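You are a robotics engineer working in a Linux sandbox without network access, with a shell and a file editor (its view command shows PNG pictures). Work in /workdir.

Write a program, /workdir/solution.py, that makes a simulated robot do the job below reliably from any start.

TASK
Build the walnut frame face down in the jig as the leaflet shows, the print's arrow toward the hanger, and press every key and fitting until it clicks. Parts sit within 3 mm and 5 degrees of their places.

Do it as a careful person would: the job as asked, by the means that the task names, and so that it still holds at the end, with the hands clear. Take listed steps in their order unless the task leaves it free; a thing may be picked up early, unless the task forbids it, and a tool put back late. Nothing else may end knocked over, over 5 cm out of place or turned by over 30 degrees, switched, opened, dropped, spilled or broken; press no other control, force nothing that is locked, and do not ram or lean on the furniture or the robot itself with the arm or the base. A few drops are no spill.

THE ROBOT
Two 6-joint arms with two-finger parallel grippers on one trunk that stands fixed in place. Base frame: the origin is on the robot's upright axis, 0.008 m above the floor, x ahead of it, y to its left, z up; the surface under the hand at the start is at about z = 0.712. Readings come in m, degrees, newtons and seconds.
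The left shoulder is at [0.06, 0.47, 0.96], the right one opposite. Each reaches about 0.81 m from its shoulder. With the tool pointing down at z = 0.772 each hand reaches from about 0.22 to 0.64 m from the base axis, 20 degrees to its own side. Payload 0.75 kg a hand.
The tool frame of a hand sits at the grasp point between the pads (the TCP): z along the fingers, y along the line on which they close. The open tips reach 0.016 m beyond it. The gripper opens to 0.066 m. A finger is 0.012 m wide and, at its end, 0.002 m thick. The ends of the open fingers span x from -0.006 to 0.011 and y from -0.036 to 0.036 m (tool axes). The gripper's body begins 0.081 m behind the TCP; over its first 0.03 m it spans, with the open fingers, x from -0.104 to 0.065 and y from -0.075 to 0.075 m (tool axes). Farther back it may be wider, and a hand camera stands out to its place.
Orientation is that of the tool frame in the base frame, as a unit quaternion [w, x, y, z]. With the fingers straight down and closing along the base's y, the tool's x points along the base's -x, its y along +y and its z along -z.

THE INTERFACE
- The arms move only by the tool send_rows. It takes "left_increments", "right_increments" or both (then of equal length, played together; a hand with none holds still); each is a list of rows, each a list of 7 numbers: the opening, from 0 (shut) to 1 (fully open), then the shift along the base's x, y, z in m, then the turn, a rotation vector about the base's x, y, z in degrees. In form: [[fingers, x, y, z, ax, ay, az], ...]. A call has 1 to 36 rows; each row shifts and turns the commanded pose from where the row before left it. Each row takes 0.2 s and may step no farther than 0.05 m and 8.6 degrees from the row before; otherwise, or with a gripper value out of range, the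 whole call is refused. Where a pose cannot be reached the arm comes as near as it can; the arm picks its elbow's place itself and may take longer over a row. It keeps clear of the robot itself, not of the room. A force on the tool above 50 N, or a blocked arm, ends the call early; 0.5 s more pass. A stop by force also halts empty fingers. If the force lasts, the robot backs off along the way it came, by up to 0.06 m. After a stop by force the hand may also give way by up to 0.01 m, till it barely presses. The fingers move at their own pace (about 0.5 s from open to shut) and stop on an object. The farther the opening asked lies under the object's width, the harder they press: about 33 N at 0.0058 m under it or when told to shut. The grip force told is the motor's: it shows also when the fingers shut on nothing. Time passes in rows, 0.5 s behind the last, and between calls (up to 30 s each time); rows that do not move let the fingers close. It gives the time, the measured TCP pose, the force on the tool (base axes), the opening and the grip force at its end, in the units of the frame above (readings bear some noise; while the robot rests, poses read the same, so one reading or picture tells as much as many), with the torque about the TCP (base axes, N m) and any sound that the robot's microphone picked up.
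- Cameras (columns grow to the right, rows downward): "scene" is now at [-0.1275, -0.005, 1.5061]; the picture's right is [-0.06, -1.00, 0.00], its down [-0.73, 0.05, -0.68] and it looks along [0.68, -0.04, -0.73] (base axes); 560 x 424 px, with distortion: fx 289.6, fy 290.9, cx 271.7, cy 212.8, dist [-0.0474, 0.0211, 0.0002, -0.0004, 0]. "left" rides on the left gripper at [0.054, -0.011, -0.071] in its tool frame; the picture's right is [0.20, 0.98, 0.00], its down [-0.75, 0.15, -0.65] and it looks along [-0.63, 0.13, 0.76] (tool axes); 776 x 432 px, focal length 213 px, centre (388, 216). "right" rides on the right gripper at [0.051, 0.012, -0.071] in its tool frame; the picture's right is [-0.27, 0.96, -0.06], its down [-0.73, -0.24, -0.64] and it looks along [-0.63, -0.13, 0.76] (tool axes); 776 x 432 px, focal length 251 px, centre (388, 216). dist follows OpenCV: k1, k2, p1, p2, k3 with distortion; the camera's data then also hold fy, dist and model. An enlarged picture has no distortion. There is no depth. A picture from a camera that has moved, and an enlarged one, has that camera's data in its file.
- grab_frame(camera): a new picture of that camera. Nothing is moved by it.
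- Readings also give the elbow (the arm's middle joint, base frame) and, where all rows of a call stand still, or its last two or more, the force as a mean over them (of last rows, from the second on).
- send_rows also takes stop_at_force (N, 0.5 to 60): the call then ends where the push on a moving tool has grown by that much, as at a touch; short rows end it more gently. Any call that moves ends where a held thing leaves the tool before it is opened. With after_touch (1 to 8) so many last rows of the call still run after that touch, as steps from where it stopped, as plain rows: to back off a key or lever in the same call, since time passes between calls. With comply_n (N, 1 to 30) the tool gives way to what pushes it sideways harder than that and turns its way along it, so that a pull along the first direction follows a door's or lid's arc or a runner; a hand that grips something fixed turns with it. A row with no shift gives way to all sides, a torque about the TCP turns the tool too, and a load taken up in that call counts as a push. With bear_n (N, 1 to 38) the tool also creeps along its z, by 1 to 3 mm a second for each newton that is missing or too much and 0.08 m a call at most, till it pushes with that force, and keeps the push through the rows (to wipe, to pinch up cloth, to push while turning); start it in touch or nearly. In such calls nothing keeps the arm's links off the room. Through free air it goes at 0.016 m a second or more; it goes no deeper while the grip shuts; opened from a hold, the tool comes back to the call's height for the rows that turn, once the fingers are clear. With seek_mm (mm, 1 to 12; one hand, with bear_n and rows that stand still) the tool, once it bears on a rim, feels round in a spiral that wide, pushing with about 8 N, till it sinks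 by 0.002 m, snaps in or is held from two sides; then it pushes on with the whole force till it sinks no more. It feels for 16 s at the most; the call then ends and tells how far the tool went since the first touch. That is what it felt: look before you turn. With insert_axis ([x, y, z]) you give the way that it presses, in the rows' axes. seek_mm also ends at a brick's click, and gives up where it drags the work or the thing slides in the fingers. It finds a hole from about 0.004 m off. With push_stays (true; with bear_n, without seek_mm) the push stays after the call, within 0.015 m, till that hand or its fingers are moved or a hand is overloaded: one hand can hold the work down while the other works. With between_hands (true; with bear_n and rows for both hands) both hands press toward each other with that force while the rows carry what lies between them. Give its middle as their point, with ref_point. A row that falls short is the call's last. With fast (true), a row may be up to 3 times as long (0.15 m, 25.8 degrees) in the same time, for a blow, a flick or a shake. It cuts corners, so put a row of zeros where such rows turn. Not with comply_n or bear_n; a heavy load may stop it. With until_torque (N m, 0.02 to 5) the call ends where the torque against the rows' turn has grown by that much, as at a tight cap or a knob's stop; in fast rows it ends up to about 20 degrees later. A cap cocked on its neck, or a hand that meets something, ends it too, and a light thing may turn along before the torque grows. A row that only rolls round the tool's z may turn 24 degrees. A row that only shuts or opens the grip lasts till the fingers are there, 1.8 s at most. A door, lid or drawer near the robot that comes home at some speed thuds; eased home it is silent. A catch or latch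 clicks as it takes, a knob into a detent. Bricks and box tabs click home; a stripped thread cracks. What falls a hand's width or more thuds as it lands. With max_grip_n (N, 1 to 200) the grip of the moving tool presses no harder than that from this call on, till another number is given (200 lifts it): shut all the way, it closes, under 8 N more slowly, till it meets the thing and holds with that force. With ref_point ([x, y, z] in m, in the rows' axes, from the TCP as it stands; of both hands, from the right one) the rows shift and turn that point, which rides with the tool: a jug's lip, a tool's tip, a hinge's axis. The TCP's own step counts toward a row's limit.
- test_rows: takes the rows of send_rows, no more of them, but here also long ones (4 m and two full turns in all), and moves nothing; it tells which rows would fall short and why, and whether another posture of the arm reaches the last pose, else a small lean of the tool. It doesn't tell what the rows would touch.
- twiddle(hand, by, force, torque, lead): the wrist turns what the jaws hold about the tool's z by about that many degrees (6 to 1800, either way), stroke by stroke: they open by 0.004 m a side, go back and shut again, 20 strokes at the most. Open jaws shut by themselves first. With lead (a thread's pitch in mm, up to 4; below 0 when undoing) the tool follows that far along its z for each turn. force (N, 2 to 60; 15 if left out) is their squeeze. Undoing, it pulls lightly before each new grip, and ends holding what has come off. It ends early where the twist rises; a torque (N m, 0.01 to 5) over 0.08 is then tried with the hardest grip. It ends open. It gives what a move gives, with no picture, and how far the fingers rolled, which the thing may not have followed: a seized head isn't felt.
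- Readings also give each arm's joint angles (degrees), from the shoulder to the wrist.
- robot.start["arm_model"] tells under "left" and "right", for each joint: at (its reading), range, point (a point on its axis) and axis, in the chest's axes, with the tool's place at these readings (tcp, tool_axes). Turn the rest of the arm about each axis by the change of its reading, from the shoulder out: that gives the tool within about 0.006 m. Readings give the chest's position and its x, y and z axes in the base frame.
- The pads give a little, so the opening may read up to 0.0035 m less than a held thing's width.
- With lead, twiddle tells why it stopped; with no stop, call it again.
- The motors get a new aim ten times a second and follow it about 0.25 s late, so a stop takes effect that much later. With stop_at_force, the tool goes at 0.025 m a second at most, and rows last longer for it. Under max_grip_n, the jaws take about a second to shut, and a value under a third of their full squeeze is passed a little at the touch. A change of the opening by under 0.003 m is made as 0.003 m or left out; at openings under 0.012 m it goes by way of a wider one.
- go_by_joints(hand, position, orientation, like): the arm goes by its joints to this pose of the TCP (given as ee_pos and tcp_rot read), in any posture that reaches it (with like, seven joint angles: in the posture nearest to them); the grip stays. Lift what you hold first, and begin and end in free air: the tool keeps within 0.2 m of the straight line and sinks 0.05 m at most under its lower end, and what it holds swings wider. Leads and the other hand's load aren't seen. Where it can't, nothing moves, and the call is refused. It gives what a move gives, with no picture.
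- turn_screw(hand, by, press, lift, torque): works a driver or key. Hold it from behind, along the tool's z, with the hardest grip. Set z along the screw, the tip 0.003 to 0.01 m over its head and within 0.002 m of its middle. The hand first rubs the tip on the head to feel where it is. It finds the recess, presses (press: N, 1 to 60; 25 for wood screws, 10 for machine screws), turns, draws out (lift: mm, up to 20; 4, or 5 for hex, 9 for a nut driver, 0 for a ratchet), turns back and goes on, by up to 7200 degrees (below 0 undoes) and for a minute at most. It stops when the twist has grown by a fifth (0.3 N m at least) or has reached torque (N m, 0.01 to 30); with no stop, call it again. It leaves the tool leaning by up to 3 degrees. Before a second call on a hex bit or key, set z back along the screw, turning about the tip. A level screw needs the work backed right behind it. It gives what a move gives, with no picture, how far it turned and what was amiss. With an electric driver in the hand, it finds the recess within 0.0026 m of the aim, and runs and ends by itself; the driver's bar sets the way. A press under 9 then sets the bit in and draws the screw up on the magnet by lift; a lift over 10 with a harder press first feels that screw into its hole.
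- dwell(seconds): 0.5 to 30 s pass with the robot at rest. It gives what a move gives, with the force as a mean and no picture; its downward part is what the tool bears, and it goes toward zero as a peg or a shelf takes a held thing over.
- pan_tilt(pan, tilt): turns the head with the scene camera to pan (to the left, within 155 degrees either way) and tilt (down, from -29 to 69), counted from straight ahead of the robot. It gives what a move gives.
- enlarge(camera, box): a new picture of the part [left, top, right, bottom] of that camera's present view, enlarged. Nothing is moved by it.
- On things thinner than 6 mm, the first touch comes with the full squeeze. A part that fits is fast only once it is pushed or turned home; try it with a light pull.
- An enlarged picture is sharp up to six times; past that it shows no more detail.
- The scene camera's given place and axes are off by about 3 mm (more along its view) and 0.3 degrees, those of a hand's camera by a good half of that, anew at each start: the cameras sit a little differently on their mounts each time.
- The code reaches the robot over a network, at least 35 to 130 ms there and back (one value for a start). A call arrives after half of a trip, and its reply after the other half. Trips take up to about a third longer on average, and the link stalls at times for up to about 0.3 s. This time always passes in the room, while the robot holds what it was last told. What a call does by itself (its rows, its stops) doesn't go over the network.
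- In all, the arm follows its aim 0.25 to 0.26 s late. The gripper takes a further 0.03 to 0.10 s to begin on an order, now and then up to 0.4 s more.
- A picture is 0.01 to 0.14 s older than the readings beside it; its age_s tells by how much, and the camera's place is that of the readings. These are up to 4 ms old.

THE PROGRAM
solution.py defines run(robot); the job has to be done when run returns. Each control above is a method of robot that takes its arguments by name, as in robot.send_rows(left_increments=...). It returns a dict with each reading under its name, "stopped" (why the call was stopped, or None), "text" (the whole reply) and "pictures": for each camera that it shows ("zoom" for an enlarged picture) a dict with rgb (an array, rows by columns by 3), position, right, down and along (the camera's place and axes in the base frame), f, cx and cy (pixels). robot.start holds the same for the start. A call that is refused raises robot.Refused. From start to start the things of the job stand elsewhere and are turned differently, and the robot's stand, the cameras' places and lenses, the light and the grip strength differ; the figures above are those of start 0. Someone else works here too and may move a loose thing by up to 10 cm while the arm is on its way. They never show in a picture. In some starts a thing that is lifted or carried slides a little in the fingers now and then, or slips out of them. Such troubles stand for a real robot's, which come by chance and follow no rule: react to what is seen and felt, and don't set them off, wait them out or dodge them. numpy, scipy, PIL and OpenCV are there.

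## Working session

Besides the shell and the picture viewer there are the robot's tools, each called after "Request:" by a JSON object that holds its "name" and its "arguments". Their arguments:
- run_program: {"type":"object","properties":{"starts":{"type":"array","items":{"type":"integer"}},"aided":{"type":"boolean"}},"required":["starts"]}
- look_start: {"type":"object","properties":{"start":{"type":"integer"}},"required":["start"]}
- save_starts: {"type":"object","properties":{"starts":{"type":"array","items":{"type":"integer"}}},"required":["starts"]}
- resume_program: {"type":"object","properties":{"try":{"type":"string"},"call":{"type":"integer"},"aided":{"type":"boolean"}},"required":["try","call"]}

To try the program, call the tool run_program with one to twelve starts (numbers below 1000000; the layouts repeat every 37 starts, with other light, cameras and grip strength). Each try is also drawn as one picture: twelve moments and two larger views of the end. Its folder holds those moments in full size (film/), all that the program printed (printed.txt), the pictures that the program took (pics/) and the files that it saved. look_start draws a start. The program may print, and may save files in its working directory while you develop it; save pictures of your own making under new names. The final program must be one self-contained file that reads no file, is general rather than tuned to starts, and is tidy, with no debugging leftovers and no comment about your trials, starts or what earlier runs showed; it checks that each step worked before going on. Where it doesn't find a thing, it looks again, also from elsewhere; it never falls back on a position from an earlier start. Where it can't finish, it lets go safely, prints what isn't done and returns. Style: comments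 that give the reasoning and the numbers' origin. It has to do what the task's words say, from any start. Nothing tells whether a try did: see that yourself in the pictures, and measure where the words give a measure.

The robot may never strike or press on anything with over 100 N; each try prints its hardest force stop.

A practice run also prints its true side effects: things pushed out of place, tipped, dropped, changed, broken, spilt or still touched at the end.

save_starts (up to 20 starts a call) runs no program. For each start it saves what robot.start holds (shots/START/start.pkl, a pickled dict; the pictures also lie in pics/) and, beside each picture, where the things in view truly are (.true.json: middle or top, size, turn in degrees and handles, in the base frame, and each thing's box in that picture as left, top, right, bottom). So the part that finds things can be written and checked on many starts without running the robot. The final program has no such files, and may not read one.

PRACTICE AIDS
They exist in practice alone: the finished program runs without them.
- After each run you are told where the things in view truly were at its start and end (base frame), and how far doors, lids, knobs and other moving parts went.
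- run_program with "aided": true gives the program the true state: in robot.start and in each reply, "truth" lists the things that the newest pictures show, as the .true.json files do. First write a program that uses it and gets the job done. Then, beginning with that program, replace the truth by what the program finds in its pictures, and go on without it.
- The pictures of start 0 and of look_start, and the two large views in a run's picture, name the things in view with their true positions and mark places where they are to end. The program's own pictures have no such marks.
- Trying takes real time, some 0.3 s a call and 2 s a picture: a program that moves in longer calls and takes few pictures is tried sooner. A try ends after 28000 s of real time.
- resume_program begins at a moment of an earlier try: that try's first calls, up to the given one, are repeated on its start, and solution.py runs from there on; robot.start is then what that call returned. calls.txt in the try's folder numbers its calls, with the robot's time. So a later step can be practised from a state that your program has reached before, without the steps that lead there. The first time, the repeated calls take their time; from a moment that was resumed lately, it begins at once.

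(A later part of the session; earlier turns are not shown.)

```bash
cd /workdir && sed -n 470,890p src/80_job.py; cat src/90_run.py; cat exp/e21.py
```

```text
        self.insert(seat)
        self.link.seat, part = seat, seat.part
        arm, T = self.hover(part)
        self.confirm(seat, arm, part)
        arm.grip(0)
        T[:3, 3] = apply(part.T, part.shape.high * EZ) - T[:3, :3] @ CORNER
        arm.lower_to(shift(4 * MM * EZ) @ T, CORNER)
        force = 3
        arm.straight(T, -force * EZ)
        # A fit takes up to 32 N, and the reading has the joints' friction in it too. The robot stops at 50 N,
        # so the steps get smaller toward 40.
        while arm.reading("force")[2] < 40 and force < (10 if seat in self.link.clicked else 42):
            force += np.clip((44 - arm.reading("force")[2]) / 3, 2, 7)
            arm.straight(shift(-2 * MM * EZ) @ arm.pose, -force * EZ)
            note("  PRESS", round(force), tw(arm.miss(T, CORNER)), arm.reading("force"))
        arm.rise(0.02)
        arm.grip(0.03)
        there = self.close_look(arm, part, seat)[0]
        note("  HOME", there[:3, 3] / MM, tilt_of(there) / DEG)
        if seat not in self.link.clicked:
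            raise Trouble(f"the {part.kind} did not click")
        part.T = seat.T @ flat(0, 0, 0, yaw_of(there))

    # ----- steps 4 to 7: the sheets

    def rebate(self, sheet):
        """Where a sheet lies when it is in: midway between the mouldings, on the sheets before it."""
        bench, sides = self.bench, self.bench.sides()
        moved = sum((m.T - sides[k])[:3, 3] @ sides[k][:3, 1] * sides[k][:3, 1] for k, m in self.frame.items()) / 2
        yaw = np.mean([yaw_of(inv(sides[k]) @ m.T) for k, m in self.frame.items()])
        below = sum(make_shape(kind, bench.scale).high[2] for kind in SHEETS[:SHEETS.index(sheet.kind)])
        return shift(moved) @ bench.jig.T @ flat(0, 0, bench.mm(DIM["ledge"]) + below, yaw)

    def rim(self, sheet):
        """How far the mouldings' tops stand above the sheet's bed."""
        return self.frame[0].T[2, 3] + self.bench.mm(DIM["height"]) - self.rebate(sheet)[2, 3]

    def head_view(self, things):
        """The jig and these things from the head, enlarged, with the camera's pose set right by the jig and the frame."""
        bench = self.bench
        outline = View(self.lens).project(np.concatenate([apply(b.T, b.shape.corners) for b in (*things, bench.jig)]))
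        view = View(self.link.picture("scene", np.r_[outline.min(0) - 4, outline.max(0) + 4]), self.eye)
        bodies = bench.bodies + things + [hand_at(arm.pose, arm.width) for arm in self.arms]
        fit([view], bodies, [bench.jig, *self.frame.values()], [([view], spread(3, 3, 0.2, 0.2))], (8, 3))
        return view, bodies

    def watch(self, arm):
        """Measure by the head's camera how the sheet sits in the hand, whose own camera sees it only edge on."""
        sheet = arm.held
        there = sheet.at(arm.pose @ sheet.T)
        view, bodies = self.head_view([there])
        # It can slide along the pads and turn about the pinch.
        pinch = Body("pinch", None, arm.pose @ shift(TIP))
        free = np.kron(np.eye(2), pinch.T[:3, :3]) @ np.diag([3 * MM, 0.3 * MM, 3 * MM, 0.7 * DEG, 3 * DEG, 0.5 * DEG])
        match = fit([view], bodies, [there], [([pinch, there], free)], (14, 6, 3))[there]
        sheet.T = inv(arm.pose) @ there.T
        note("  watch", match); snap(view, bodies, [there, self.bench.jig])
        return match[0]

    def grip_sheet(self, sheet, how):
        """Take hold of a sheet in the rack."""
        arm, bench = how.arm, self.bench
        self.other(arm).park()
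        arm.travel(shift(0.03 * EZ) @ how.T, 0.032)
        before = bench.rack.T
        self.hold_up(arm, arm.look(),
                     {(bench.rack, *(s for s in bench.of(*SHEETS) if s not in self.mounted)): spread(2, 0.5, 0, 0.5)})
        # The slot lets the top edge move 6 mm either way before the sheet jams; a leaning pinch draws it toward the robot.
        arm.lower_to(bench.rack.T @ shift(2 * MM * EX) @ inv(before) @ how.T)
        self.pinch(arm, sheet, bench.rack.T @ inv(before) @ how.place)
        bench.bodies.remove(sheet)

    def slide_sheet(self, sheet, aside):
        """Slide a sheet along its slot to so far aside of the rack's middle, and lean it back again."""
        bench, now = self.bench, (inv(self.bench.rack.T) @ sheet.T)[1, 3]
        tops = sheet_grasps(bench, 1)
        plan = best_pair(*(stances([self.right], tops, sheet, bench.hanging(sheet.kind, y)) for y in (now, aside)))
        if not plan[1:]:
            raise Trouble(f"the {sheet.kind} is in the way and can't be slid aside")
        arm = plan[1].arm
        self.grip_sheet(sheet, plan[1])
        arm.through([shift(bench.rack.T[:3, 0] * 3 * MM) @ plan[2].T @ inv(plan[1].T) @ arm.pose])
        self.let_go(arm, 0.012)
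        sheet.T = bench.sheet_in_slot(sheet.kind, (inv(bench.rack.T) @ sheet.T)[1, 3]).T
        arm.rise(0.03)

    def pinch(self, arm, sheet, place):
        """Shut the fingers on a sheet, which is at place and comes to lie flat between them."""
        width = arm.grip(0)
        note("  pinch", width / MM, arm.reading("finger_force"))
        # A sheet is 3 mm thick, but a leaning pinch stays wider while the slot holds it.
        if not 0.4 * MM < width < 9 * MM:
            arm.grip(0.03)
            raise Trouble(f"the fingers closed to {width / MM:.1f} mm on the {sheet.kind}")
        inside = inv(arm.pose @ shift(TIP)) @ place
        inside = turn(cross(inside[:3, 2], EY * np.sign(inside[1, 2]))) @ inside
        inside[1, 3] = -inside[1, 2] * self.bench.mm(DIM["sheet_z"]) / 2
        sheet.T, sheet.hand, arm.held = shift(TIP) @ inside, arm.side, sheet

    def plan_sheet(self, sheet, place):
        """The stances on a sheet's way. It is laid by the edge that will be the near one, but comes from the rack by
        its top edge. So the print and the backing, whose top goes to the far side, are passed to the other hand."""
        bench, tops = self.bench, sheet_grasps(self.bench, 1)
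        takes = stances(self.arms, tops, sheet, bench.hanging(sheet.kind, (inv(bench.rack.T) @ sheet.T)[1, 3]))
        takes = {key: [s for s in options if s.arm.reach(shift(1.5 * LIFT[-1]) @ s.T) is not None]
                 for key, options in takes.items()}

        def laying(arms, grasps, place):
            """The wrist needs room to roll on as the sheet is let down, which it has with the camera on the arm's side."""
            return {key: [s for s in options if s.T[1, 0] * s.arm.sign > 0]
                    for key, options in stances(arms, grasps, sheet, [(0, place)]).items()}

        if sheet.kind in ("pane", "mount"):
            plan = best_pair(takes, laying(self.arms, tops, place @ turn(EZ * math.pi)))
            if plan[1:]:
                return plan[1:]
        bottoms, plans = sheet_grasps(bench, -1), []
        leaves = laying([self.left], bottoms, place)
        for x, roll in itertools.product((0.36, 0.42), range(0, 360, 45)):
            meeting = [(0, flat(x, 0, bench.table + 0.19, -90 * DEG) @ turn(EX * roll * DEG))]
            if abs(meeting[0][1][:3, 2] @ self.eye[:3, 2]) > 0.5:
                first = best_pair({k: s for k, s in takes.items() if k[0] is self.right},
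                                  stances([self.right], tops, sheet, meeting))
                plans.append((first, best_pair(stances([self.left], bottoms, sheet, meeting), leaves)))
        first, second = min(plans, key=lambda plan: plan[0][0] + plan[1][0])
        if not (first[1:] and second[1:]):
            raise Trouble(f"no way was found to bring the {sheet.kind} to the frame")
        return first[1:] + second[1:]

    def fetch_sheet(self, sheet, place):
        """Get the sheet into the hand that will lay it, from the rack or the other hand; returns the stance to lay it."""
        if not sheet.hand:
            self.sheet_way = self.plan_sheet(sheet, place)
            note("plan", *[(s.grasp.label, round(s.cost, 1), round(tilt_of(s.T) / DEG)) for s in self.sheet_way])
            arm = self.sheet_way[0].arm
            self.grip_sheet(sheet, self.sheet_way[0])
            arm.through([shift(step) @ arm.pose for step in LIFT])
            note("  lifted", arm.reading("force"))
        if sheet.hand != self.sheet_way[-1].arm.side:
            giving, taking = self.sheet_way[1:3]
            self.left.park()
            self.right.travel(giving.T)
            self.left.travel(taking.T @ shift(-0.05 * EZ), 0.04)
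            self.watch(self.right)
            there = self.right.pose @ sheet.T
            self.left.straight(there @ taking.grasp.T)
            self.left.lower_to(there @ taking.grasp.T)
            self.pinch(self.left, sheet, there)
            self.right.held = None
            self.right.grip(0.04)
            self.right.straight(self.right.pose @ shift(-0.06 * EZ))
        self.other(self.sheet_way[-1].arm).park()
        return self.sheet_way[-1]

    def lay_sheet(self, sheet):
        """Set the sheet's far edge into the rebate and let the near one down. A finger can't be drawn out from
        under it without dragging it along, so it is first rested on the near stud, and then pushed in."""
        if sheet in self.mounted:       # it already lies on the frame, and bedding it does the rest
            return
        bench, half = self.bench, self.bench.mm(DIM["sheet_x"])
        slope = shift(half * EX) @ turn(EY * 30 * DEG) @ shift(-half * EX)
        how = self.fetch_sheet(sheet, self.rebate(sheet) @ slope)
        arm, sloping = how.arm, inv(self.rebate(sheet)) @ how.place

        def goal(x, y, z):
            return self.rebate(sheet) @ shift(np.array([x, y, z]) * MM) @ sloping @ inv(sheet.T)

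        rim = self.rim(sheet) / MM
        short = -bench.mm(15) / MM      # brings its near edge 4 mm past the stud
        arm.travel(goal(short, 0, rim + 16))
        self.hold_up(arm, arm.look(), {tuple(self.frame.values()): spread(0.7, 0, 0, 0.3)})
        self.watch(arm)
        edge = apply(sheet.T @ inv(sloping), half * EX)
        arm.lower_to(goal(short, 0, rim + 5), edge, MM)
        arm.through([goal(short, y, z) for y, z in ((0, -1), (2.5, -1.5), (-2.5, -2), (0, -1.5))])
        note("  edge", tw(arm.miss(goal(short, 0, 0), edge)), arm.reading("force"))
        self.let_go(arm, WIDEST)
        how.T, sheet.T = arm.pose, self.rebate(sheet) @ flat(0, 0, 0, yaw_of(sloping))
        self.mounted.append(sheet)
        # The lower fingertip comes down on the moulding and turns steep, so that the sheet's edge slides off it.
        # Should the edge still cling, it is left behind where the tip dips down outside the moulding.
        lower, outside = TIP - np.sign(arm.pose[2, 1]) * EY * arm.width / 2, -bench.mm(DIM["top"]) / MM - 3
        arm.through([self.by_the_lip(sheet, -5, 9, lower, 12), self.by_the_lip(sheet, -6, 0, lower)])
        note("  down", tw(arm.miss(self.by_the_lip(sheet, -6, 0, lower), lower)), arm.reading("force"), tilt_of(arm.pose) / DEG); snap(arm.look(), [], [])
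        # The upper fingertip has to stay above the sheet, which lies up to 11 mm high.
        dip = np.clip(15 - abs(self.by_the_lip(sheet, outside - 20, -5, lower)[2, 1]) * arm.width / MM, -10, 0)
        way = (outside, 0), (outside - 2, dip), (outside - 20, dip), (outside - 22, 12)
        arm.through([self.by_the_lip(sheet, x, z, lower) for x, z in way])
        self.push_in(sheet)

    def by_the_lip(self, sheet, x, z, point=TIP, steeper=30):
        """The laying hand's pose with a point of its fingertips so many mm from the near moulding's inner top edge.
        It is steeper than it held the sheet, by as nearly so many degrees as its reach and the deck allow."""
        arm = self.sheet_way[-1].arm
        lip = self.rebate(sheet) @ shift((-self.bench.mm(DIM["sheet_x"]) - MM, 0, self.rim(sheet)))
        held = inv(lip) @ self.sheet_way[-1].T @ shift(TIP)
        for angle in sorted(range(0, 61, 3), key=lambda angle: abs(angle - steeper)):
            T = lip @ pose(rot(EY * angle * DEG) @ held[:3, :3], (x * MM, held[1, 3], z * MM)) @ shift(-point)
            q = arm.reach(T)
            if q is not None and arm.deck_room(q) > 3 * MM and arm.reach(shift(0.015 * EX) @ T) is not None:
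                return T
        raise Trouble(f"the {arm.side} hand can't get at the {sheet.kind}'s near edge")

    def push_in(self, sheet, start=5):
        """Push the sheet off the near moulding with the shut fingers, which start so many mm above its top. From
        below that, they rise at the moulding and lift the mount's border over a stud that has got into its window."""
        arm, outside = self.sheet_way[-1].arm, -self.bench.mm(DIM["top"]) / MM - 3
        above = self.by_the_lip(sheet, outside - 22, 25)
        if norm(arm.miss(above, TIP)[:3]) > 0.05 or arm.width < 0.03:
            self.other(arm).park()
            arm.travel(above, 0)
        arm.grip(0)
        arm.straight(above)
        # A rising hand lags by up to 7 mm.
        for way in ([(outside - 22, start), (outside - 3, start), (outside - 3, 8)], [(outside - 5, 13)]):
            arm.through([self.by_the_lip(sheet, x, z) for x, z in way])
            if arm.miss(self.by_the_lip(sheet, outside - 3, 1), TIP)[2] < 0:
                break
        else:
            raise Trouble("the fingertips did not rise over the near moulding")
        arm.through([self.by_the_lip(sheet, x, z) for x, z in ((outside + 3, 7), (-16, 0), (-8, -0.5), (3, -0.5))])
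        note("  pushed", tw(arm.miss(self.by_the_lip(sheet, 3, -0.5), TIP)), arm.reading("force")); snap(arm.look(), [], [])
        arm.through([self.by_the_lip(sheet, -4, 3), self.by_the_lip(sheet, -12, 20)])

    def feel(self, sheet, x, y):
        """Set a fingertip on the sheet, so many mm from its middle; returns the arm and how much too high it lies."""
        spot = apply(self.rebate(sheet), self.bench.mm(x, y, 0) + sheet.shape.solids[0].high * EZ)
        arm, T = self.press_stance(spot, sheet)
        self.other(arm).park()
        arm.travel(shift(0.025 * EZ) @ T, 0)
        for height in (5 * MM, -MM):        # in two steps, so as not to lean on a sheet that lies high
            if arm.miss(T, CORNER)[2] > -7.5 * MM or height > 0:
                arm.straight(shift(height * EZ) @ T, -2 * EZ, 0.006)
        self.hold_up(arm, arm.look(), {tuple(self.frame.values()): spread(0.5, 0, 0, 0.2)})
        note("  feel", x, y, tw(arm.miss(T, CORNER)), arm.reading("force"))
        return arm, -arm.miss(T, CORNER)[2]

    def seen_in_place(self, sheet):
        """Whether the head's camera sees the sheet's edges where they belong."""
        for arm in self.arms:
            arm.park()
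        (view, bodies), seat = self.head_view([]), sheet.T
        share = fit([view], bodies, [sheet], [([sheet], spread(2, 0, 0, 1))], (8, 4, 3))[sheet][0]
        off, sheet.T = difference(sheet.T, seat), seat
        note("  seen", share, tw(off)); snap(view, bodies, [sheet])
        return share > 0.6 and norm(off[:2]) < 3 * MM

    def bed_sheet(self, sheet):
        """A sheet that has caught on the rim stands nearly as high as that at one of two opposite corners. It is then
        pushed once more, or rubbed round with a fingertip, until it drops in. A touch is good to about 1 mm, but
        may go through the window of a mount that lies askew, so the mount is looked at first."""
        rim = self.rim(sheet)
        for swing in (3, 5, 8, 0):
            near = far = 0.02
            if sheet.kind != "mount" or self.seen_in_place(sheet):
                near, far = (self.feel(sheet, x, y)[1] for x, y in ((-48, -40), (46, 62)))
            if max(near, far) < MM + 0.35 * rim:
                return
            if swing and max(near, far) > rim + 2 * MM:
                self.push_in(sheet, -5 if sheet.kind == "mount" else 5)
            if swing:
                arm, _ = self.feel(sheet, -50 if sheet.kind == "mount" else -10, 20 * (sheet.kind == "mount"))
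                downhill = (EX + EY) * np.clip((near - far) / (4 * MM), -0.5, 0.5)
                arm.rub([(downhill + rot(EZ * k * 30 * DEG) @ EX * (k < 13)) * swing * MM for k in range(14)], 3, CORNER)
        raise Trouble(f"the {sheet.kind} does not lie flat in the frame")

    # ----- the whole job

    def choose(self, kind):
        """The loose part of this kind that lies farthest left: places are filled from left to right."""
        loose = [b for b in self.bench.of(kind) if b not in self.mounted]
        loose = [b for b in loose if b not in self.shunned] or self.search(kind) or loose or self.search(kind, fallen=True)
        if not loose:
            raise Trouble(f"a {kind} was not found")
        if self.chosen not in loose:        # a second try goes on with the same part
            self.chosen = max(loose, key=lambda part: part.middle[1])
        return self.chosen

    def steps(self):
        """The leaflet's steps, each as its name, a method and what that works on."""
        bench = self.bench

        def from_left(seats):
            return sorted(seats, key=lambda seat: -seat.T[1, 3])

        for side, name in ((0, "far"), (2, "near"), (3, "right"), (1, "left")):
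            yield f"laying the {name} moulding", self.lay_moulding, side
        # A key that is pressed fixes its corner as it stands, so all four go in first.
        sockets = from_left(key_seat(bench, self.frame[k], self.frame[(k + 1) % 4]) for k in range(4))
        yield from (("setting the keys in", self.insert, seat) for seat in sockets)
        yield from (("pressing the keys", self.press, seat) for seat in sockets[::-1])
        for sheet in bench.of(*SHEETS):
            yield f"laying the {sheet.kind}", self.lay_sheet, sheet
            yield f"bedding the {sheet.kind}", self.bed_sheet, sheet
        studs = from_left(button_seat(bench, m) for m in self.frame.values())
        for seat in studs + backing_seats(bench, *bench.of("backing")):
            yield f"setting the {seat.kind}s on", self.insert, seat
            yield f"pressing the {seat.kind}s", self.press, seat

    def attempt(self, method, *things):
        """Try a step up to eight times, and put things in order between the tries."""
        for number in range(8):
            try:
                if number:
                    self.recover()
                return method(*things)
            except MISHAPS as trouble:
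                note("TROUBLE", trouble); isinstance(trouble, Trouble) or note(traceback.format_exc()[-600:])
                last = trouble
                self.bench.snags += [T for arm in self.arms for T in (arm.pose, arm.aim)]
        raise last

    def recover(self):
        """Free the hands, find what was lost, and look whether anything else has moved."""
        for arm in self.arms:
            self.free_hand(arm)
        if self.astray:
            (part, arm), self.astray = self.astray, None
            self.find_again(part, arm)
        if self.eye is not None:
            self.review()

    def free_hand(self, arm):
        part = arm.held
        lost = part and arm.grip(0) < 0.6 * MM
        lost and (note("LOST", part.kind, arm.pose[:3, 3] / MM), snap(arm.look(), [], []), truth(None, self, [{"long": "long m", "short": "short m"}.get(part.kind, part.kind)]))
        if part and part.kind in SHEETS:
            slot = self.bench.sheet_in_slot(part.kind, (inv(self.bench.rack.T) @ arm.pose @ part.T)[1, 3]).T
            away = norm((arm.pose @ part.T - slot)[:3, 3])
            if lost or away < 0.012:        # else the next try goes on with it
                self.let_go(arm, 0.012)
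                part.T = slot
        elif lost:
            self.let_go(arm, WIDEST)
            self.astray = part, arm
        elif part:
            arm.rise(0.03)
            spots = [(cost + drop, shift(drop * MM * EZ) @ T)
                     for cost, T in free_spots(self.bench, part) for drop in (0, 3, 6)]
            how = as_held(arm, spots)
            self.other(arm).park()
            self.set_down(arm, how.place if how else self.source, on_anything=True)
        if arm.room(arm.joints) < 0.02:
            arm.rise(0.03)

    def withdraw(self):
        """Put down what is still held, and take the hands clear. A sheet goes back to its slot or onto the frame."""
        for arm in self.arms:
            with contextlib.suppress(*MISHAPS):
                self.free_hand(arm)
            with contextlib.suppress(*MISHAPS):
                if arm.held and arm.held.kind in SHEETS:
                    rest = self.sheet_way[-1 if self.sheet_way[-1].arm is arm else 0].T
                    arm.travel(shift(0.03 * EZ) @ rest)
                    arm.straight(rest, -EZ, 0.006)
        for arm in self.arms * 2:       # one may be in the other's way
            with contextlib.suppress(*MISHAPS):
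                for _ in range(15 * bool(arm.held)):        # straight down, by the room that is left, until it touches
                    room = self.bench.room([arm.held.at(arm.pose @ arm.held.T)])
                    arm.straight(shift(-max(0, room) * EZ) @ arm.pose, -EZ, 0.006)
                    if room < 3 * MM:
                        self.let_go(arm, 0.012)
                        break
                arm.park()


def roughness(view, hanger, side):
    """How much the colour varies along one edge of the hanger's bar: its teeth make it rough."""
    scale = hanger.shape.high[2] / DIM["boss_z"]
    x, y = np.meshgrid(np.arange(-8, 8, 0.25), side * (DIM["bar_w"] - np.array([0.8, 1.3, 1.8])))
    looks = opponent(view.sample(view.project(apply(hanger.T, np.dstack([x, y, np.full_like(x, DIM["bar_hi"])]) * scale))))
    note("  rough", side, norm(looks[:, 8:] - looks[:, :-8]).mean())
    return norm(looks[:, 8:] - looks[:, :-8]).mean()        # half a tooth apart


def bore_shows(view, part, height):
    """Whether the face at this height has the bore: a step in colour at the stud's radius, and none farther out."""
    scale, ratios = part.shape.high[2] / DIM[part.kind + "_z"], []
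    for x, y in itertools.product(np.arange(-1, 1.1, 0.5), repeat=2):
        rings = np.array([lathe([(DIM["stud_r"] + out, 0)], x, y) for out in (-0.3, 0.8, 1.9)]) * scale + height * EZ
        looks = cv2.blur(opponent(view.sample(view.project(apply(part.T, rings)))), (3, 1))
        steps = np.median(norm(np.diff(looks, axis=0)), 1)
        ratios.append(steps[0] / (steps[1] + 0.005))
    note("  bore", part.kind, round(max(ratios), 2))
    return max(ratios) > (2.4 if part.kind == "button" else 6)      # black hides the bore's shadow


class Seat:
    """Where a part belongs, given on each of the bodies that hold it, and how far it slides to get there."""

    def __init__(self, kind, depth, places):
        self.kind, self.depth, self.places, self.bodies = kind, depth, places, list(places)
        self.part = None

    @property
    def T(self):
        poses = [body.T @ place for body, place in self.places.items()]
        return nudged(poses[0], difference(poses[-1], poses[0]) / 2)


def key_seat(bench, first, second):
    """The socket in the mitre between two mouldings that follow each other."""
    c = DIM["notch_at"] / 2 ** 0.5
    places = {m: flat(*bench.mm(end * (DIM[m.kind] / 2 - c), c, DIM["height"] - DIM["key_z"]), end * 45 * DEG)
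              for m, end in ((first, 1), (second, -1))}
    return Seat("key", bench.mm(DIM["key_z"]), places)


def button_seat(bench, moulding):
    return Seat("button", bench.mm(DIM["stud_z"]), {moulding: shift(bench.mm(0, DIM["stud_at"], DIM["height"]))})


def backing_seats(bench, backing):
    """The two buffers, and the hanger with its teeth toward the middle of the frame."""
    places = [("buffer", DIM["buffer_x"], side * DIM["buffer_y"]) for side in (1, -1)] + [("hanger", DIM["hanger_x"], 0)]
    return [Seat(kind, bench.mm(6), {backing: flat(*bench.mm(x, y, DIM["sheet_z"]), -90 * DEG)}) for kind, x, y in places]




def run(robot):
    worker, step = Worker(robot), "finding the kit"
    try:
        worker.attempt(worker.prepare)
        for step, method, thing in worker.steps():
            worker.attempt(method, thing)
        print("The frame is built, and every key and fitting has clicked.")
    except MISHAPS as trouble:
        print(f"Not done: {step}, and all that follows it on the leaflet ({trouble}).")
    finally:
        worker.withdraw()
def tip(w,part,roll):
    B=w.bench; q=round(roll_of(part)/(90*DEG))%4
    G=grasps_of(B,part.kind) if q==0 else [Grasp(rot(-EX*90*DEG)@tool_axes(h,l),B.mm(a,15,12),B.mm(24),(l/25)**2) for h,l,a in itertools.product((0,180),LEANS,(20,-20))]
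    S=[(c+d,shift(d*MM*EZ)@T) for c,T in free_spots(B,part,[(roll,0,0)]) for d in (4,8,12,16)]
    p=best_pair(stances(w.arms,G,part,[(0,part.T)]),stances(w.arms,G,part,S))
    if p[1:] and w.take(part,p[1]):
        w.set_down(p[1].arm,p[2].place,True); p[1].arm.park(); w.find_again(part,p[1].arm)
    note('TIPPED',part.kind,roll,p[0],round(roll_of(part)/DEG)); truth(None,w,[part.kind+' m'])
_rl=righting_leg
def righting_leg(arms,part):
    t=time.time(); p=_rl(arms,part); note('RIGHTING',round(roll_of(part)/DEG),p[0],p[1:] and (p[1].arm.side,p[2].place[:3,3]/MM,p[2].cramp),round(time.time()-t)); return p
def go(robot):
    w=Worker(robot); k=int(robot.start['pictures']['scene']['rgb'].sum())
    try:
        w.attempt(w.prepare); save_state(w)
        for i,side in enumerate((0,2,3,1)):
            part=w.choose('short' if side%2 else 'long')
            for roll in [(59,),(-59.5,),(59,148)][(k+i)%3]: w.attempt(tip,w,part,roll)
            save_state(w); w.attempt(w.lay_moulding,side); save_log(robot)
        note('ALL DONE')
    finally: w.withdraw()
```

```bash
cd /workdir && cat exp/h2.py; echo ------; cat exp/h3.py; echo -----; cat exp/fake.py; echo ----; cat exp/hook.py; ls runs | tail -5; grep -n -E "AGAIN|spot|no hand|Trouble|retry" runs/043_start195/out.txt | head -50
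```

```text
from fake import *
def view_from(w,run,n,side):
    """a picture of a final-build run, with the dev state's calibration"""
    p=loadpic(glob.glob('/workdir/runs/%s/pics/%03d_*.png'%(run,n))[0]) if np.ndim(n)==0 else None
    v=View(p) if p else stitched([loadpic(glob.glob('/workdir/runs/%s/pics/%03d_*.png'%(run,k))[0]) for k in n])
    if side=='scene': v.T=w.eye; return v
    a=getattr(w,side); s=pickle.load(open('/workdir/runs/%s/start.pkl'%run.replace('041','042'),'rb'))
    m=inv(read_pose(s,side))@camera_pose(a.lens); T=v.T@inv(m); c=a.chain; a.chain=a.nominal; q=a.nominal.solve(T,a.reach(a.within_reach(T))); a.chain=c
    v.T,v.mount,v.hand=a.chain.tool(q),a.mount,side; return v
def fingers(side,o): return [Body('fingers',finger_shape(o),np.eye(4),side)]
if __name__=='__main__':
    n=int(sys.argv[1]); w=offline('042_start189',n); B=w.bench; R='041_start189'
    part=max(B.of('short'),key=lambda b:b.middle[1]); B.bodies.remove(part); ims=[]
    for v,o in ((view_from(w,R,[200,201,202,203],'left'),.066),(view_from(w,R,range(205,213),'scene'),0),(view_from(w,R,223,'left'),.056)):
        oth=fingers('left',o) if o else []
        T=min(B.stamped(v,'short',B.table,oth),key=lambda T:norm(T[:2,3]-(.47,.262))); print(T[:3,3]/MM,yaw_of(T)/DEG); res=[]
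        for r in (0,90,-90,-116,155):
            b=B.make('short',T@resting(part.shape,(r,0,0))); m=B.settle(v,b,7*MM,oth,(0,180)+(4,-4,176,184)*bool(o),spread(4,3,4,8)); so=standout(v,b,B.bodies+oth+[b])[1]
            print(' ',r,round(m,2),'edges %.2f standout %.2f'%(3*m-2*so,so),b.middle/MM,round(tilt_of(b.T)/DEG)); res.append((m,b))
        b=max(res,key=lambda x:x[0])[1]; im=draw(v,B.bodies+oth+[b],[b]); ims.append(cv2.resize(im,(1000,1000*im.shape[0]//im.shape[1]),interpolation=cv2.INTER_AREA))
    cv2.imwrite('/workdir/v/m.png',np.vstack(ims[:2]))
------
from h2 import *
import dev
dev.note=print; dev.snap=lambda *a:None
w=offline('042_start173',532); B=w.bench; R='041_start173'; ims=[]
part=max(B.of('button'),key=lambda b:b.middle[1])
for n,side,look in ((568,'left',[551,552,553,554]),(589,'left',[573,574,575,576]),(591,'left',[573,574,575,576]),(643,'left',[596,597,598,599]),(707,'left',[596,597,598,599])):
    a=getattr(w,side); B.bodies.remove(part); v=view_from(w,R,look,'left'); fit([v],B.bodies+fingers('left',.03),[B.jig],[([v],spread(1.2,1.2,.3,.3))],(8,4,3))
    t=time.time(); f=B.seek(v,'button',1,fingers('left',.03),True); print('found',[(b.middle/MM,tilt_of(b.T)/DEG) for b in f],time.time()-t)
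    if not f: B.bodies.append(part)
    else: part=f[0]
    v=view_from(w,R,n,side); a.look=lambda *x:v; a.riders=lambda:fingers(side,.054); t=time.time()
    print(n,w.spot(a,part),part.middle/MM,part.T[:3,2],time.time()-t); ims.append(cv2.resize(draw(v,B.bodies,[part]),None,fx=.6,fy=.6))
    leg=next_leg(w.arms,part,[(0,button_seat(B,w.frame[1]).T@shift(5*MM*EZ))]); print(leg[0],leg[1].arm.side,leg[1].grasp.label,leg[1].T[2,:3],leg[3])
cv2.imwrite('/workdir/v/m.png',np.vstack([np.hstack(ims[:2]),np.hstack(ims[3:])]))
-----
from dev import *
class Fake:
    Refused=KeyError
    def __init__(s,k): s.start=pickle.load(open('/workdir/shots/%d/start.pkl'%k,'rb'))
def fake_worker(k,B):
    w=Worker(Fake(k)); w.bench=B
    for a in w.arms: a.bench=B
    return w
if __name__=='__main__':
    v,B=pickle.load(open('/tmp/f14.pkl','rb'))[0]; w=fake_worker(0,B)
    t=time.time(); print(w.left.room(w.left.joints),time.time()-t)
    for a,p in ((w.left,(0.45,0.3,0.8)),(w.right,(0.45,0.0,0.8)),(w.right,(.25,-.58,1.02))):
        t=time.time(); P=a.route(a.within_reach(pose(tool_axes(-30*a.sign,10),p))); print(len(P),time.time()-t,len(a.rows(P,.04)))
def offline(d,n):
    link=Link(Fake(0)); L=pickle.load(open('/workdir/runs/%s/log.pkl'%d,'rb')); link.readings=[l for l in L if l['n']==n][0]['last']
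    class U(pickle.Unpickler):
        def persistent_load(self,i): return link if i=='link' else globals()[i[6:]]
    return U(open('/workdir/runs/%s/state%d.pkl'%(d,n),'rb')).load()
def views_of(w,run):
    """call number -> view, with the calibrated chain and no trim"""
    G={l['n']:l for l in logpics('/workdir/runs/'+run)}
    def get(n):
        l=G[n]; w.link.readings=l['last']
        if l['cam']=='scene': v=View(loadpic(l['file'])); v.T=w.eye; return v,None
        a=getattr(w,l['cam']); a.trim=np.eye(4); return View(loadpic(l['file']),a.pose,a.mount,a.side),a
    return get
----


# ---- dev only ----
import pickle,time,os,sys,io,traceback
np.set_printoptions(precision=2,suppress=True,linewidth=220)
LOG=[]; T0=time.time(); OUT=open('out.txt','w')
def tw(t): return np.r_[t[:3]/MM,t[3:]/DEG]
def note(*a): print('[%d %ds]'%(len(LOG)+BASE[0],time.time()-T0),*a,file=OUT,flush=True)
BASE=[0]
_call=Link.call
def call(self,name,**kw):
    t=time.time(); r=_call(self,name,**kw)
    LOG.append(dict(n=len(LOG)+1+BASE[0],name=name,kw=kw,real=time.time()-t,r={k:v for k,v in r.items() if k!='pictures'},last={k:v for k,v in self.readings.items() if k not in('pictures','truth')}))
    return r
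Link.call=call
_follow=Arm.follow
FOL=[]
def follow(self,path,*a,**k):
    q0=self.joints; r=_follow(self,path,*a,**k); q=self.joints
    FOL.append(dict(n=len(LOG)+BASE[0],side=self.side,q0=q0,goal=path[-1],prev=path[-2] if len(path)>1 else q0,q=q,err=tw(difference(self.chain.tool(q),self.chain.tool(path[-1])))))
    return r
Arm.follow=follow
class P(pickle.Pickler):
    def persistent_id(self,o):
        if isinstance(o,Link): return 'link'
        if isinstance(o,type) and globals().get(o.__name__) is o and o.__module__==Link.__module__: return 'class:'+o.__name__
def save_state(w,name=None):
    n=len(LOG)+BASE[0]; P(open(name or 'state%d.pkl'%n,'wb')).dump(w); note('state saved',n)
def load_state(robot,d,n):
    link=Link(robot); BASE[0]=n
    class U(pickle.Unpickler):
        def persistent_load(self,i): return link if i=='link' else globals()[i[6:]]
    w=U(open('/workdir/runs/%s/state%d.pkl'%(d,n),'rb')).load()
    for b in w.bench.of('jig','rack',*LOOSE,*SHEETS)+[a.held for a in w.arms if a.held]: b.shape=make_shape(b.kind,w.bench.scale)
    w.left.aim=w.right.aim=np.eye(4); w.bench.snags=getattr(w.bench,"snags",[]); w.shunned=getattr(w,'shunned',[])
    return w
def save_log(robot):
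    pickle.dump(LOG,open('log.pkl','wb')); pickle.dump(FOL,open('fol.pkl','wb')); pickle.dump({k:v for k,v in robot.start.items() if k!='pictures'},open('start.pkl','wb'))
SNAP=[0]
def snap(view,bodies,used,text=''):
    im=(255*(view.rgb[...,::-1]/255.)**0.65).astype(np.uint8).copy()
    for b in used:
        e=Edges(view,b,bodies,5)
        if not len(e): continue
        e.measure(3)
        for p,s in zip(e.uv,e.support()): cv2.circle(im,tuple(np.round(p*16).astype(int)),16,(0,255,0) if s>0.3 else (0,0,255),-1,cv2.LINE_AA,4)
    SNAP[0]+=1; cv2.putText(im,'%d %s'%(len(LOG)+BASE[0],text),(3,24),0,0.8,(0,255,255),2); cv2.imwrite('s%04d_%03d.jpg'%(len(LOG)+BASE[0],SNAP[0]),im)
def run(robot):
    try: go(robot)
    except Exception: note(*[l.strip()[:140] for l in traceback.format_exc().splitlines() if l.startswith("  File") or not l.startswith(" ")][-5:]); print(traceback.format_exc().splitlines()[-1])
    finally: save_log(robot)
_hold=Worker.hold_up
def hold_up(self,arm,view,things,*a,**k):
    V=view if isinstance(view,list) else [view]; th=things; things=[b[0] if isinstance(b,tuple) else b for b in th]; T={b:b.T.copy() for b in things}; t0=V[0].T.copy(); f=_hold(self,arm,view,th,*a,**k)
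    note(' look',arm.side[0],tw(difference(V[0].T,t0)).round(1),'jig %.2f/%d'%f[self.bench.jig],*['| %s%s %.2f/%d %s'%(b.kind,'*'*(b.hand is not None),*f[b],tw(difference(b.T,T[b])).round(1)[slice(None) if b.hand else [0,1,5]]) for b in things if f[b][1]])
    for v in V: snap(v,self.bench.bodies+arm.riders(),list(f)+arm.riders()[:1])
    return f
Worker.hold_up=hold_up
_lower=Arm.lower_to
def lower_to(self,*a,**k):
    n=len(LOG); m=_lower(self,*a,**k); note(' lower',len(LOG)-n,tw(m).round(1),self.reading('force')); return m
Arm.lower_to=lower_to
_take=Worker.take
def take(self,part,how):
    note('take',part.kind,how.arm.side,how.grasp.label,(part.middle*1e3).round()); r=_take(self,part,how); note(' width %.1f of %.1f'%(how.arm.width/MM,how.grasp.width/MM) if r else 'NOT THERE',how.arm.reading('finger_force')); return r
Worker.take=take
def truth(robot,w,names):
    out=[]
    for t in w.link.call('grab_frame',camera='scene').get('truth',[]):
        if any(n in t['name'] for n in names): out.append(t); note('  true',t['name'],t['centre'],t['yaw'],t['tilt'])
    return out
def extra(r): return [l for l in r['text'].splitlines() if not l.startswith(('left','right','chest','head','time_s'))]
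_c2=Link.call
def call(self,name,**kw):
    r=_c2(self,name,**kw)
    if r.get('stopped') or r.get('heard'): note('  >>',r.get('stopped'),r.get('heard'))
    return r
Link.call=call
def whole(w,first=0,last=99):
    for a,b in vars(Worker.__new__(Worker)).items(): pass
    for a in('astray','chosen','source'): setattr(w,a,getattr(w,a,None))
    for i,(name,m,thing) in enumerate(w.steps()):
        if i>last: return
        if i<first:
            if isinstance(thing,Seat): thing.part=min([b for b in w.mounted if b.kind==thing.kind],key=lambda b:norm(b.middle-thing.T[:3,3]))
            continue
        note('STEP',i,name); w.attempt(m,thing); save_state(w); save_log(w.link.robot)
    for a in w.arms: a.park()
    note('ALL DONE clicks',len(w.link.clicked)); w.link.picture('scene',np.r_[View(w.lens).project(w.bench.jig.middle)-(60,45),View(w.lens).project(w.bench.jig.middle)+(60,45)])
042_start189
043_start194
043_start195
043_start196
043_start197
8:[61 158s]   spot long 0.96
14:[74 189s]   spot long 0.92
28:[90 215s]   spot long 0.95
35:[114 351s] AGAIN [(array([428.36, -20.07, 749.23]), 108.80156369300592)]
42:[117 371s]   spot long 0.72
43:[117 372s]   spot again 0.86 161 109
48:[119 376s]   spot long 0.84
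49:[119 378s]   spot again 0.9 141 161
53:[119 379s] TROUBLE no hand can bring the long to its place
56:[169 530s] TROUBLE no hand can bring the long to its place
59:[219 676s] TROUBLE no hand can bring the long to its place
62:[269 820s] TROUBLE no hand can bring the long to its place
65:[319 965s] TROUBLE no hand can bring the long to its place
68:[369 1102s] TROUBLE no hand can bring the long to its place
71:[419 1233s] TROUBLE no hand can bring the long to its place
74:[469 1361s] TROUBLE no hand can bring the long to its place
75:[470 1367s] File "solution.py", line 2416, in attempt File "solution.py", line 1948, in lay_moulding File "solution.py", line 1932, in fetch File "solution.py", line 1924, in plan_leg <run_path>.Trouble: no hand can bring the long to its place
```

```bash
cd /workdir && grep -n -A4 "^def yaw_of\|^def spread\|^def tilt_of\|^def wrap" src/*.py | cut -c1-170; for k in 194 195 196 197; do echo == $k; grep -E "AGAIN|spot again|RIGHTING|TIPPED|state saved|  true" runs/043_start$k/out.txt | cut -c1-150 | head -44; done | head -120
```

```text
src/10_geometry.py:43:def wrap(angle, period=2 * math.pi):
src/10_geometry.py-44-    return (angle + period / 2) % period - period / 2
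src/10_geometry.py-45-
src/10_geometry.py-46-
src/10_geometry.py-47-def rot(vector):
--
src/10_geometry.py:94:def yaw_of(T):
src/10_geometry.py-95-    return math.atan2(T[1, 0] - T[0, 1], T[0, 0] + T[1, 1])
src/10_geometry.py-96-
src/10_geometry.py-97-
src/10_geometry.py:98:def tilt_of(T):
src/10_geometry.py-99-    return math.acos(np.clip(T[2, 2], -1, 1))
src/10_geometry.py-100-
src/10_geometry.py-101-
src/10_geometry.py-102-def orthonormal(R):
--
src/30_vision.py:159:def spread(xy=0.0, z=0.0, tilt=0.0, yaw=0.0):
src/30_vision.py-160-    """Standard deviations of a pose, given in mm and degrees, as columns of twists."""
src/30_vision.py-161-    return np.diag([xy * MM, xy * MM, z * MM, tilt * DEG, tilt * DEG, yaw * DEG])
src/30_vision.py-162-
src/30_vision.py-163-
== 194
[58 144s] state saved 58
[83 263s] AGAIN [(array([522.44, -87.94, 750.63]), 1.0935617087293792)]
[83 263s] TIPPED long 59 47.929950679424216 1
[84 278s]   true long moulding [0.494, 0.093, 0.729] 166.0 0
[84 278s]   true long moulding [0.524, -0.085, 0.745] -84.0 0
[84 278s] state saved 84
[86 291s]   spot again 0.9 0 1
[143 467s] AGAIN [(array([520.39, -73.15, 750.  ]), 0.6419148409711377)]
[143 467s] TIPPED long -59.5 34.64022473836299 -1
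[144 482s]   true long moulding [0.522, -0.07, 0.745] 64.0 0
[144 482s]   true long moulding [0.599, -0.076, 0.745] 97.0 0
[144 482s] state saved 144
[146 490s]   spot again 0.86 0 1
[206 631s] AGAIN [(array([402.67,  89.81, 731.85]), 89.07724208020845)]
[206 631s] TIPPED short 59 12.978874814533532 89
[207 641s]   true short moulding [0.402, 0.264, 0.729] -5.0 0
[207 641s]   true short moulding [0.404, 0.093, 0.728] 69.0 90
[255 753s] AGAIN [(array([444.58, 101.18, 730.89]), 154.30486753169313)]
[255 753s] TIPPED short 148 28.118666354733307 154
[256 765s]   true short moulding [0.402, 0.264, 0.729] -5.0 0
[256 765s]   true short moulding [0.446, 0.104, 0.727] -144.0 153
[256 765s] state saved 256
[256 766s] RIGHTING 154 41.63303023663603 ('right', array([ 438.98, -380.18,  732.2 ]), np.int64(6)) 1
[278 806s] RIGHTING 154 51.53206190414945 ('right', array([ 438.98, -380.18,  732.2 ]), np.int64(6)) 1
[280 817s]   spot again 0.94 90 154
[280 818s] RIGHTING 90 22.71860980087912 ('left', array([448.2 ,  98.26, 719.97]), np.int64(1)) 1
[308 875s]   spot again 0.59 71 0
[312 933s] AGAIN [(array([370.62,  41.89, 735.05]), 0.7974110086981743)]
[369 1058s] AGAIN [(array([390.45, 167.09, 731.77]), 89.30631618726831)]
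[369 1058s] TIPPED short 59 33.321152887376016 89
[370 1067s]   true short moulding [0.392, 0.17, 0.728] 127.0 90
[370 1067s]   true short moulding [0.541, -0.177, 0.745] 7.0 0
[370 1067s] state saved 370
[370 1068s] RIGHTING 89 22.26078613540368 ('left', array([383.26, 155.93, 719.97]), np.int64(1)) 1
== 195
[58 142s] state saved 58
[58 143s] TIPPED long 59 inf 0
[59 150s]   true long moulding [0.647, 0.283, 0.737] -172.0 0
[59 150s]   true long moulding [0.461, 0.249, 0.737] -3.0 0
[59 150s] state saved 59
[114 351s] AGAIN [(array([428.36, -20.07, 749.23]), 108.80156369300592)]
[114 351s] TIPPED long -59.5 31.79570136516227 -109
[115 365s]   true long moulding [0.525, -0.056, 0.753] 89.0 0
[115 365s]   true long moulding [0.42, -0.019, 0.749] 57.0 117
[115 365s] state saved 115
[115 366s] RIGHTING -109 23.5337887660764 ('left', array([430.65, -45.87, 754.47]), np.int64(0)) 1
[117 372s]   spot again 0.86 161 109
[117 373s] RIGHTING 161 28.64473697905281 ('left', array([427.12, 221.98, 732.32]), np.int64(1)) 1
[119 378s]   spot again 0.9 141 161
[119 379s] RIGHTING -141 inf () 1
[169 530s] RIGHTING -141 inf () 0
[219 676s] RIGHTING -141 inf () 0
[269 820s] RIGHTING -141 inf () 1
[319 965s] RIGHTING -141 inf () 1
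[369 1102s] RIGHTING -141 inf () 1
[419 1233s] RIGHTING -141 inf () 1
[469 1361s] RIGHTING -141 inf () 1
== 196
[58 145s] state saved 58
[83 295s] AGAIN [(array([423.27,  35.35, 749.86]), 89.81520522934308)]
[83 295s] TIPPED long 59 30.36451826267129 90
[84 310s]   true long moulding [0.428, 0.034, 0.748] -91.0 90
[84 310s]   true long moulding [0.459, 0.292, 0.732] 14.0 0
[86 316s]   spot again 0.87 87 90
[111 455s] AGAIN [(array([438.55,  32.3 , 753.4 ]), 83.80551459975756)]
[111 455s] TIPPED long 148 27.9812283154169 -84
[112 469s]   true long moulding [0.44, 0.035, 0.747] -91.0 153
[112 469s]   true long moulding [0.459, 0.292, 0.732] 14.0 0
[112 469s] state saved 112
[112 469s] RIGHTING -84 20.725637251024786 ('left', array([436.85,  54.83, 754.59]), np.int64(0)) 1
[114 476s]   spot again 0.8 153 84
[114 476s] RIGHTING 153 39.698927975771646 ('left', array([322.72, 365.32, 732.24]), np.int64(6)) 0
[117 481s]   spot again 0.86 153 153
[126 497s] RIGHTING 90 22.139307731526625 ('left', array([438.99,  34.34, 736.49]), np.int64(1)) 0
[141 533s]   spot again 0.89 0 0
[178 668s] AGAIN [(array([420.43,  36.52, 749.85]), 89.95720291751182)]
[178 668s] TIPPED long 59 28.187819554042683 90
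[179 681s]   true long moulding [0.531, 0.03, 0.749] 89.0 0
[179 681s]   true long moulding [0.425, 0.035, 0.748] -91.0 90
[179 681s] state saved 179
[179 682s] RIGHTING 90 22.568483650704056 ('left', array([347.97, 296.52, 719.97]), np.int64(1)) 0
[181 687s]   spot again 0.84 88 90
[194 713s]   spot again 0.41 25 0
[198 725s] AGAIN [(array([349.61, 283.69, 735.58]), 90.58196567022944)]
[208 760s] RIGHTING 91 22.142694455469105 ('left', array([438.99,  34.34, 736.49]), np.int64(1)) 0
[223 803s]   spot again 0.86 0 0
[260 935s] AGAIN [(array([349.23, 315.67, 728.26]), 115.64365768885816)]
[260 935s] TIPPED short -59.5 32.644130566208474 -116
[261 947s]   true short moulding [0.354, 0.313, 0.727] -2.0 117
[261 947s]   true short moulding [0.479, 0.215, 0.732] -3.0 0
[261 947s] state saved 261
[261 948s] RIGHTING -116 26.282469543978586 ('left', array([347.6 , 278.65, 738.07]), np.int64(0)) 1
[274 977s]   spot again 0.86 0 0
[285 1003s]   spot again 0.91 1 0
[331 1100s] AGAIN [(array([354.03, 242.29, 732.1 ]), 89.81741863454445)]
[331 1100s] TIPPED short 59 33.18781955404268 90
[332 1111s]   true short moulding [0.459, -0.061, 0.749] -1.0 0
[332 1111s]   true short moulding [0.359, 0.24, 0.731] 147.0 90
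[356 1167s] AGAIN [(array([345.98, 238.98, 732.6 ]), 154.49999886437277)]
[356 1167s] TIPPED short 148 27.626469696852684 155
[357 1178s]   true short moulding [0.459, -0.061, 0.749] -1.0 0
[357 1178s]   true short moulding [0.352, 0.238, 0.73] 180.0 153
== 197
[71 159s] state saved 71
[100 285s] AGAIN [(array([384.61, 167.82, 731.46]), 89.92273815815537)]
[100 285s] TIPPED long 59 34.47812902248161 90
[101 298s]   true long moulding [0.432, 0.052, 0.733] -5.0 0
[101 298s]   true long moulding [0.383, 0.176, 0.732] 144.0 90
[128 409s] AGAIN [(array([377.6 , 155.63, 727.83]), 153.51447471944763)]
[128 409s] TIPPED long 148 27.742862698983494 154
[129 422s]   true long moulding [0.432, 0.052, 0.733] -5.0 0
[129 422s]   true long moulding [0.374, 0.164, 0.731] -37.0 153
[129 422s] state saved 129
[129 423s] RIGHTING 154 30.403364848309494 ('left', array([370.37, 112.74, 732.21]), np.int64(1)) 1
[140 440s] RIGHTING 90 22.289307731526623 ('left', array([377.35, 159.78, 719.97]), np.int64(1)) 1
[143 445s]   spot again 0.95 102 90
[210 616s] AGAIN [(array([367.83, 104.69, 733.21]), 90.77504438801475)]
[210 616s] TIPPED long 59 47.04501391486202 91
[211 627s]   true long moulding [0.367, 0.113, 0.732] 173.0 90
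```

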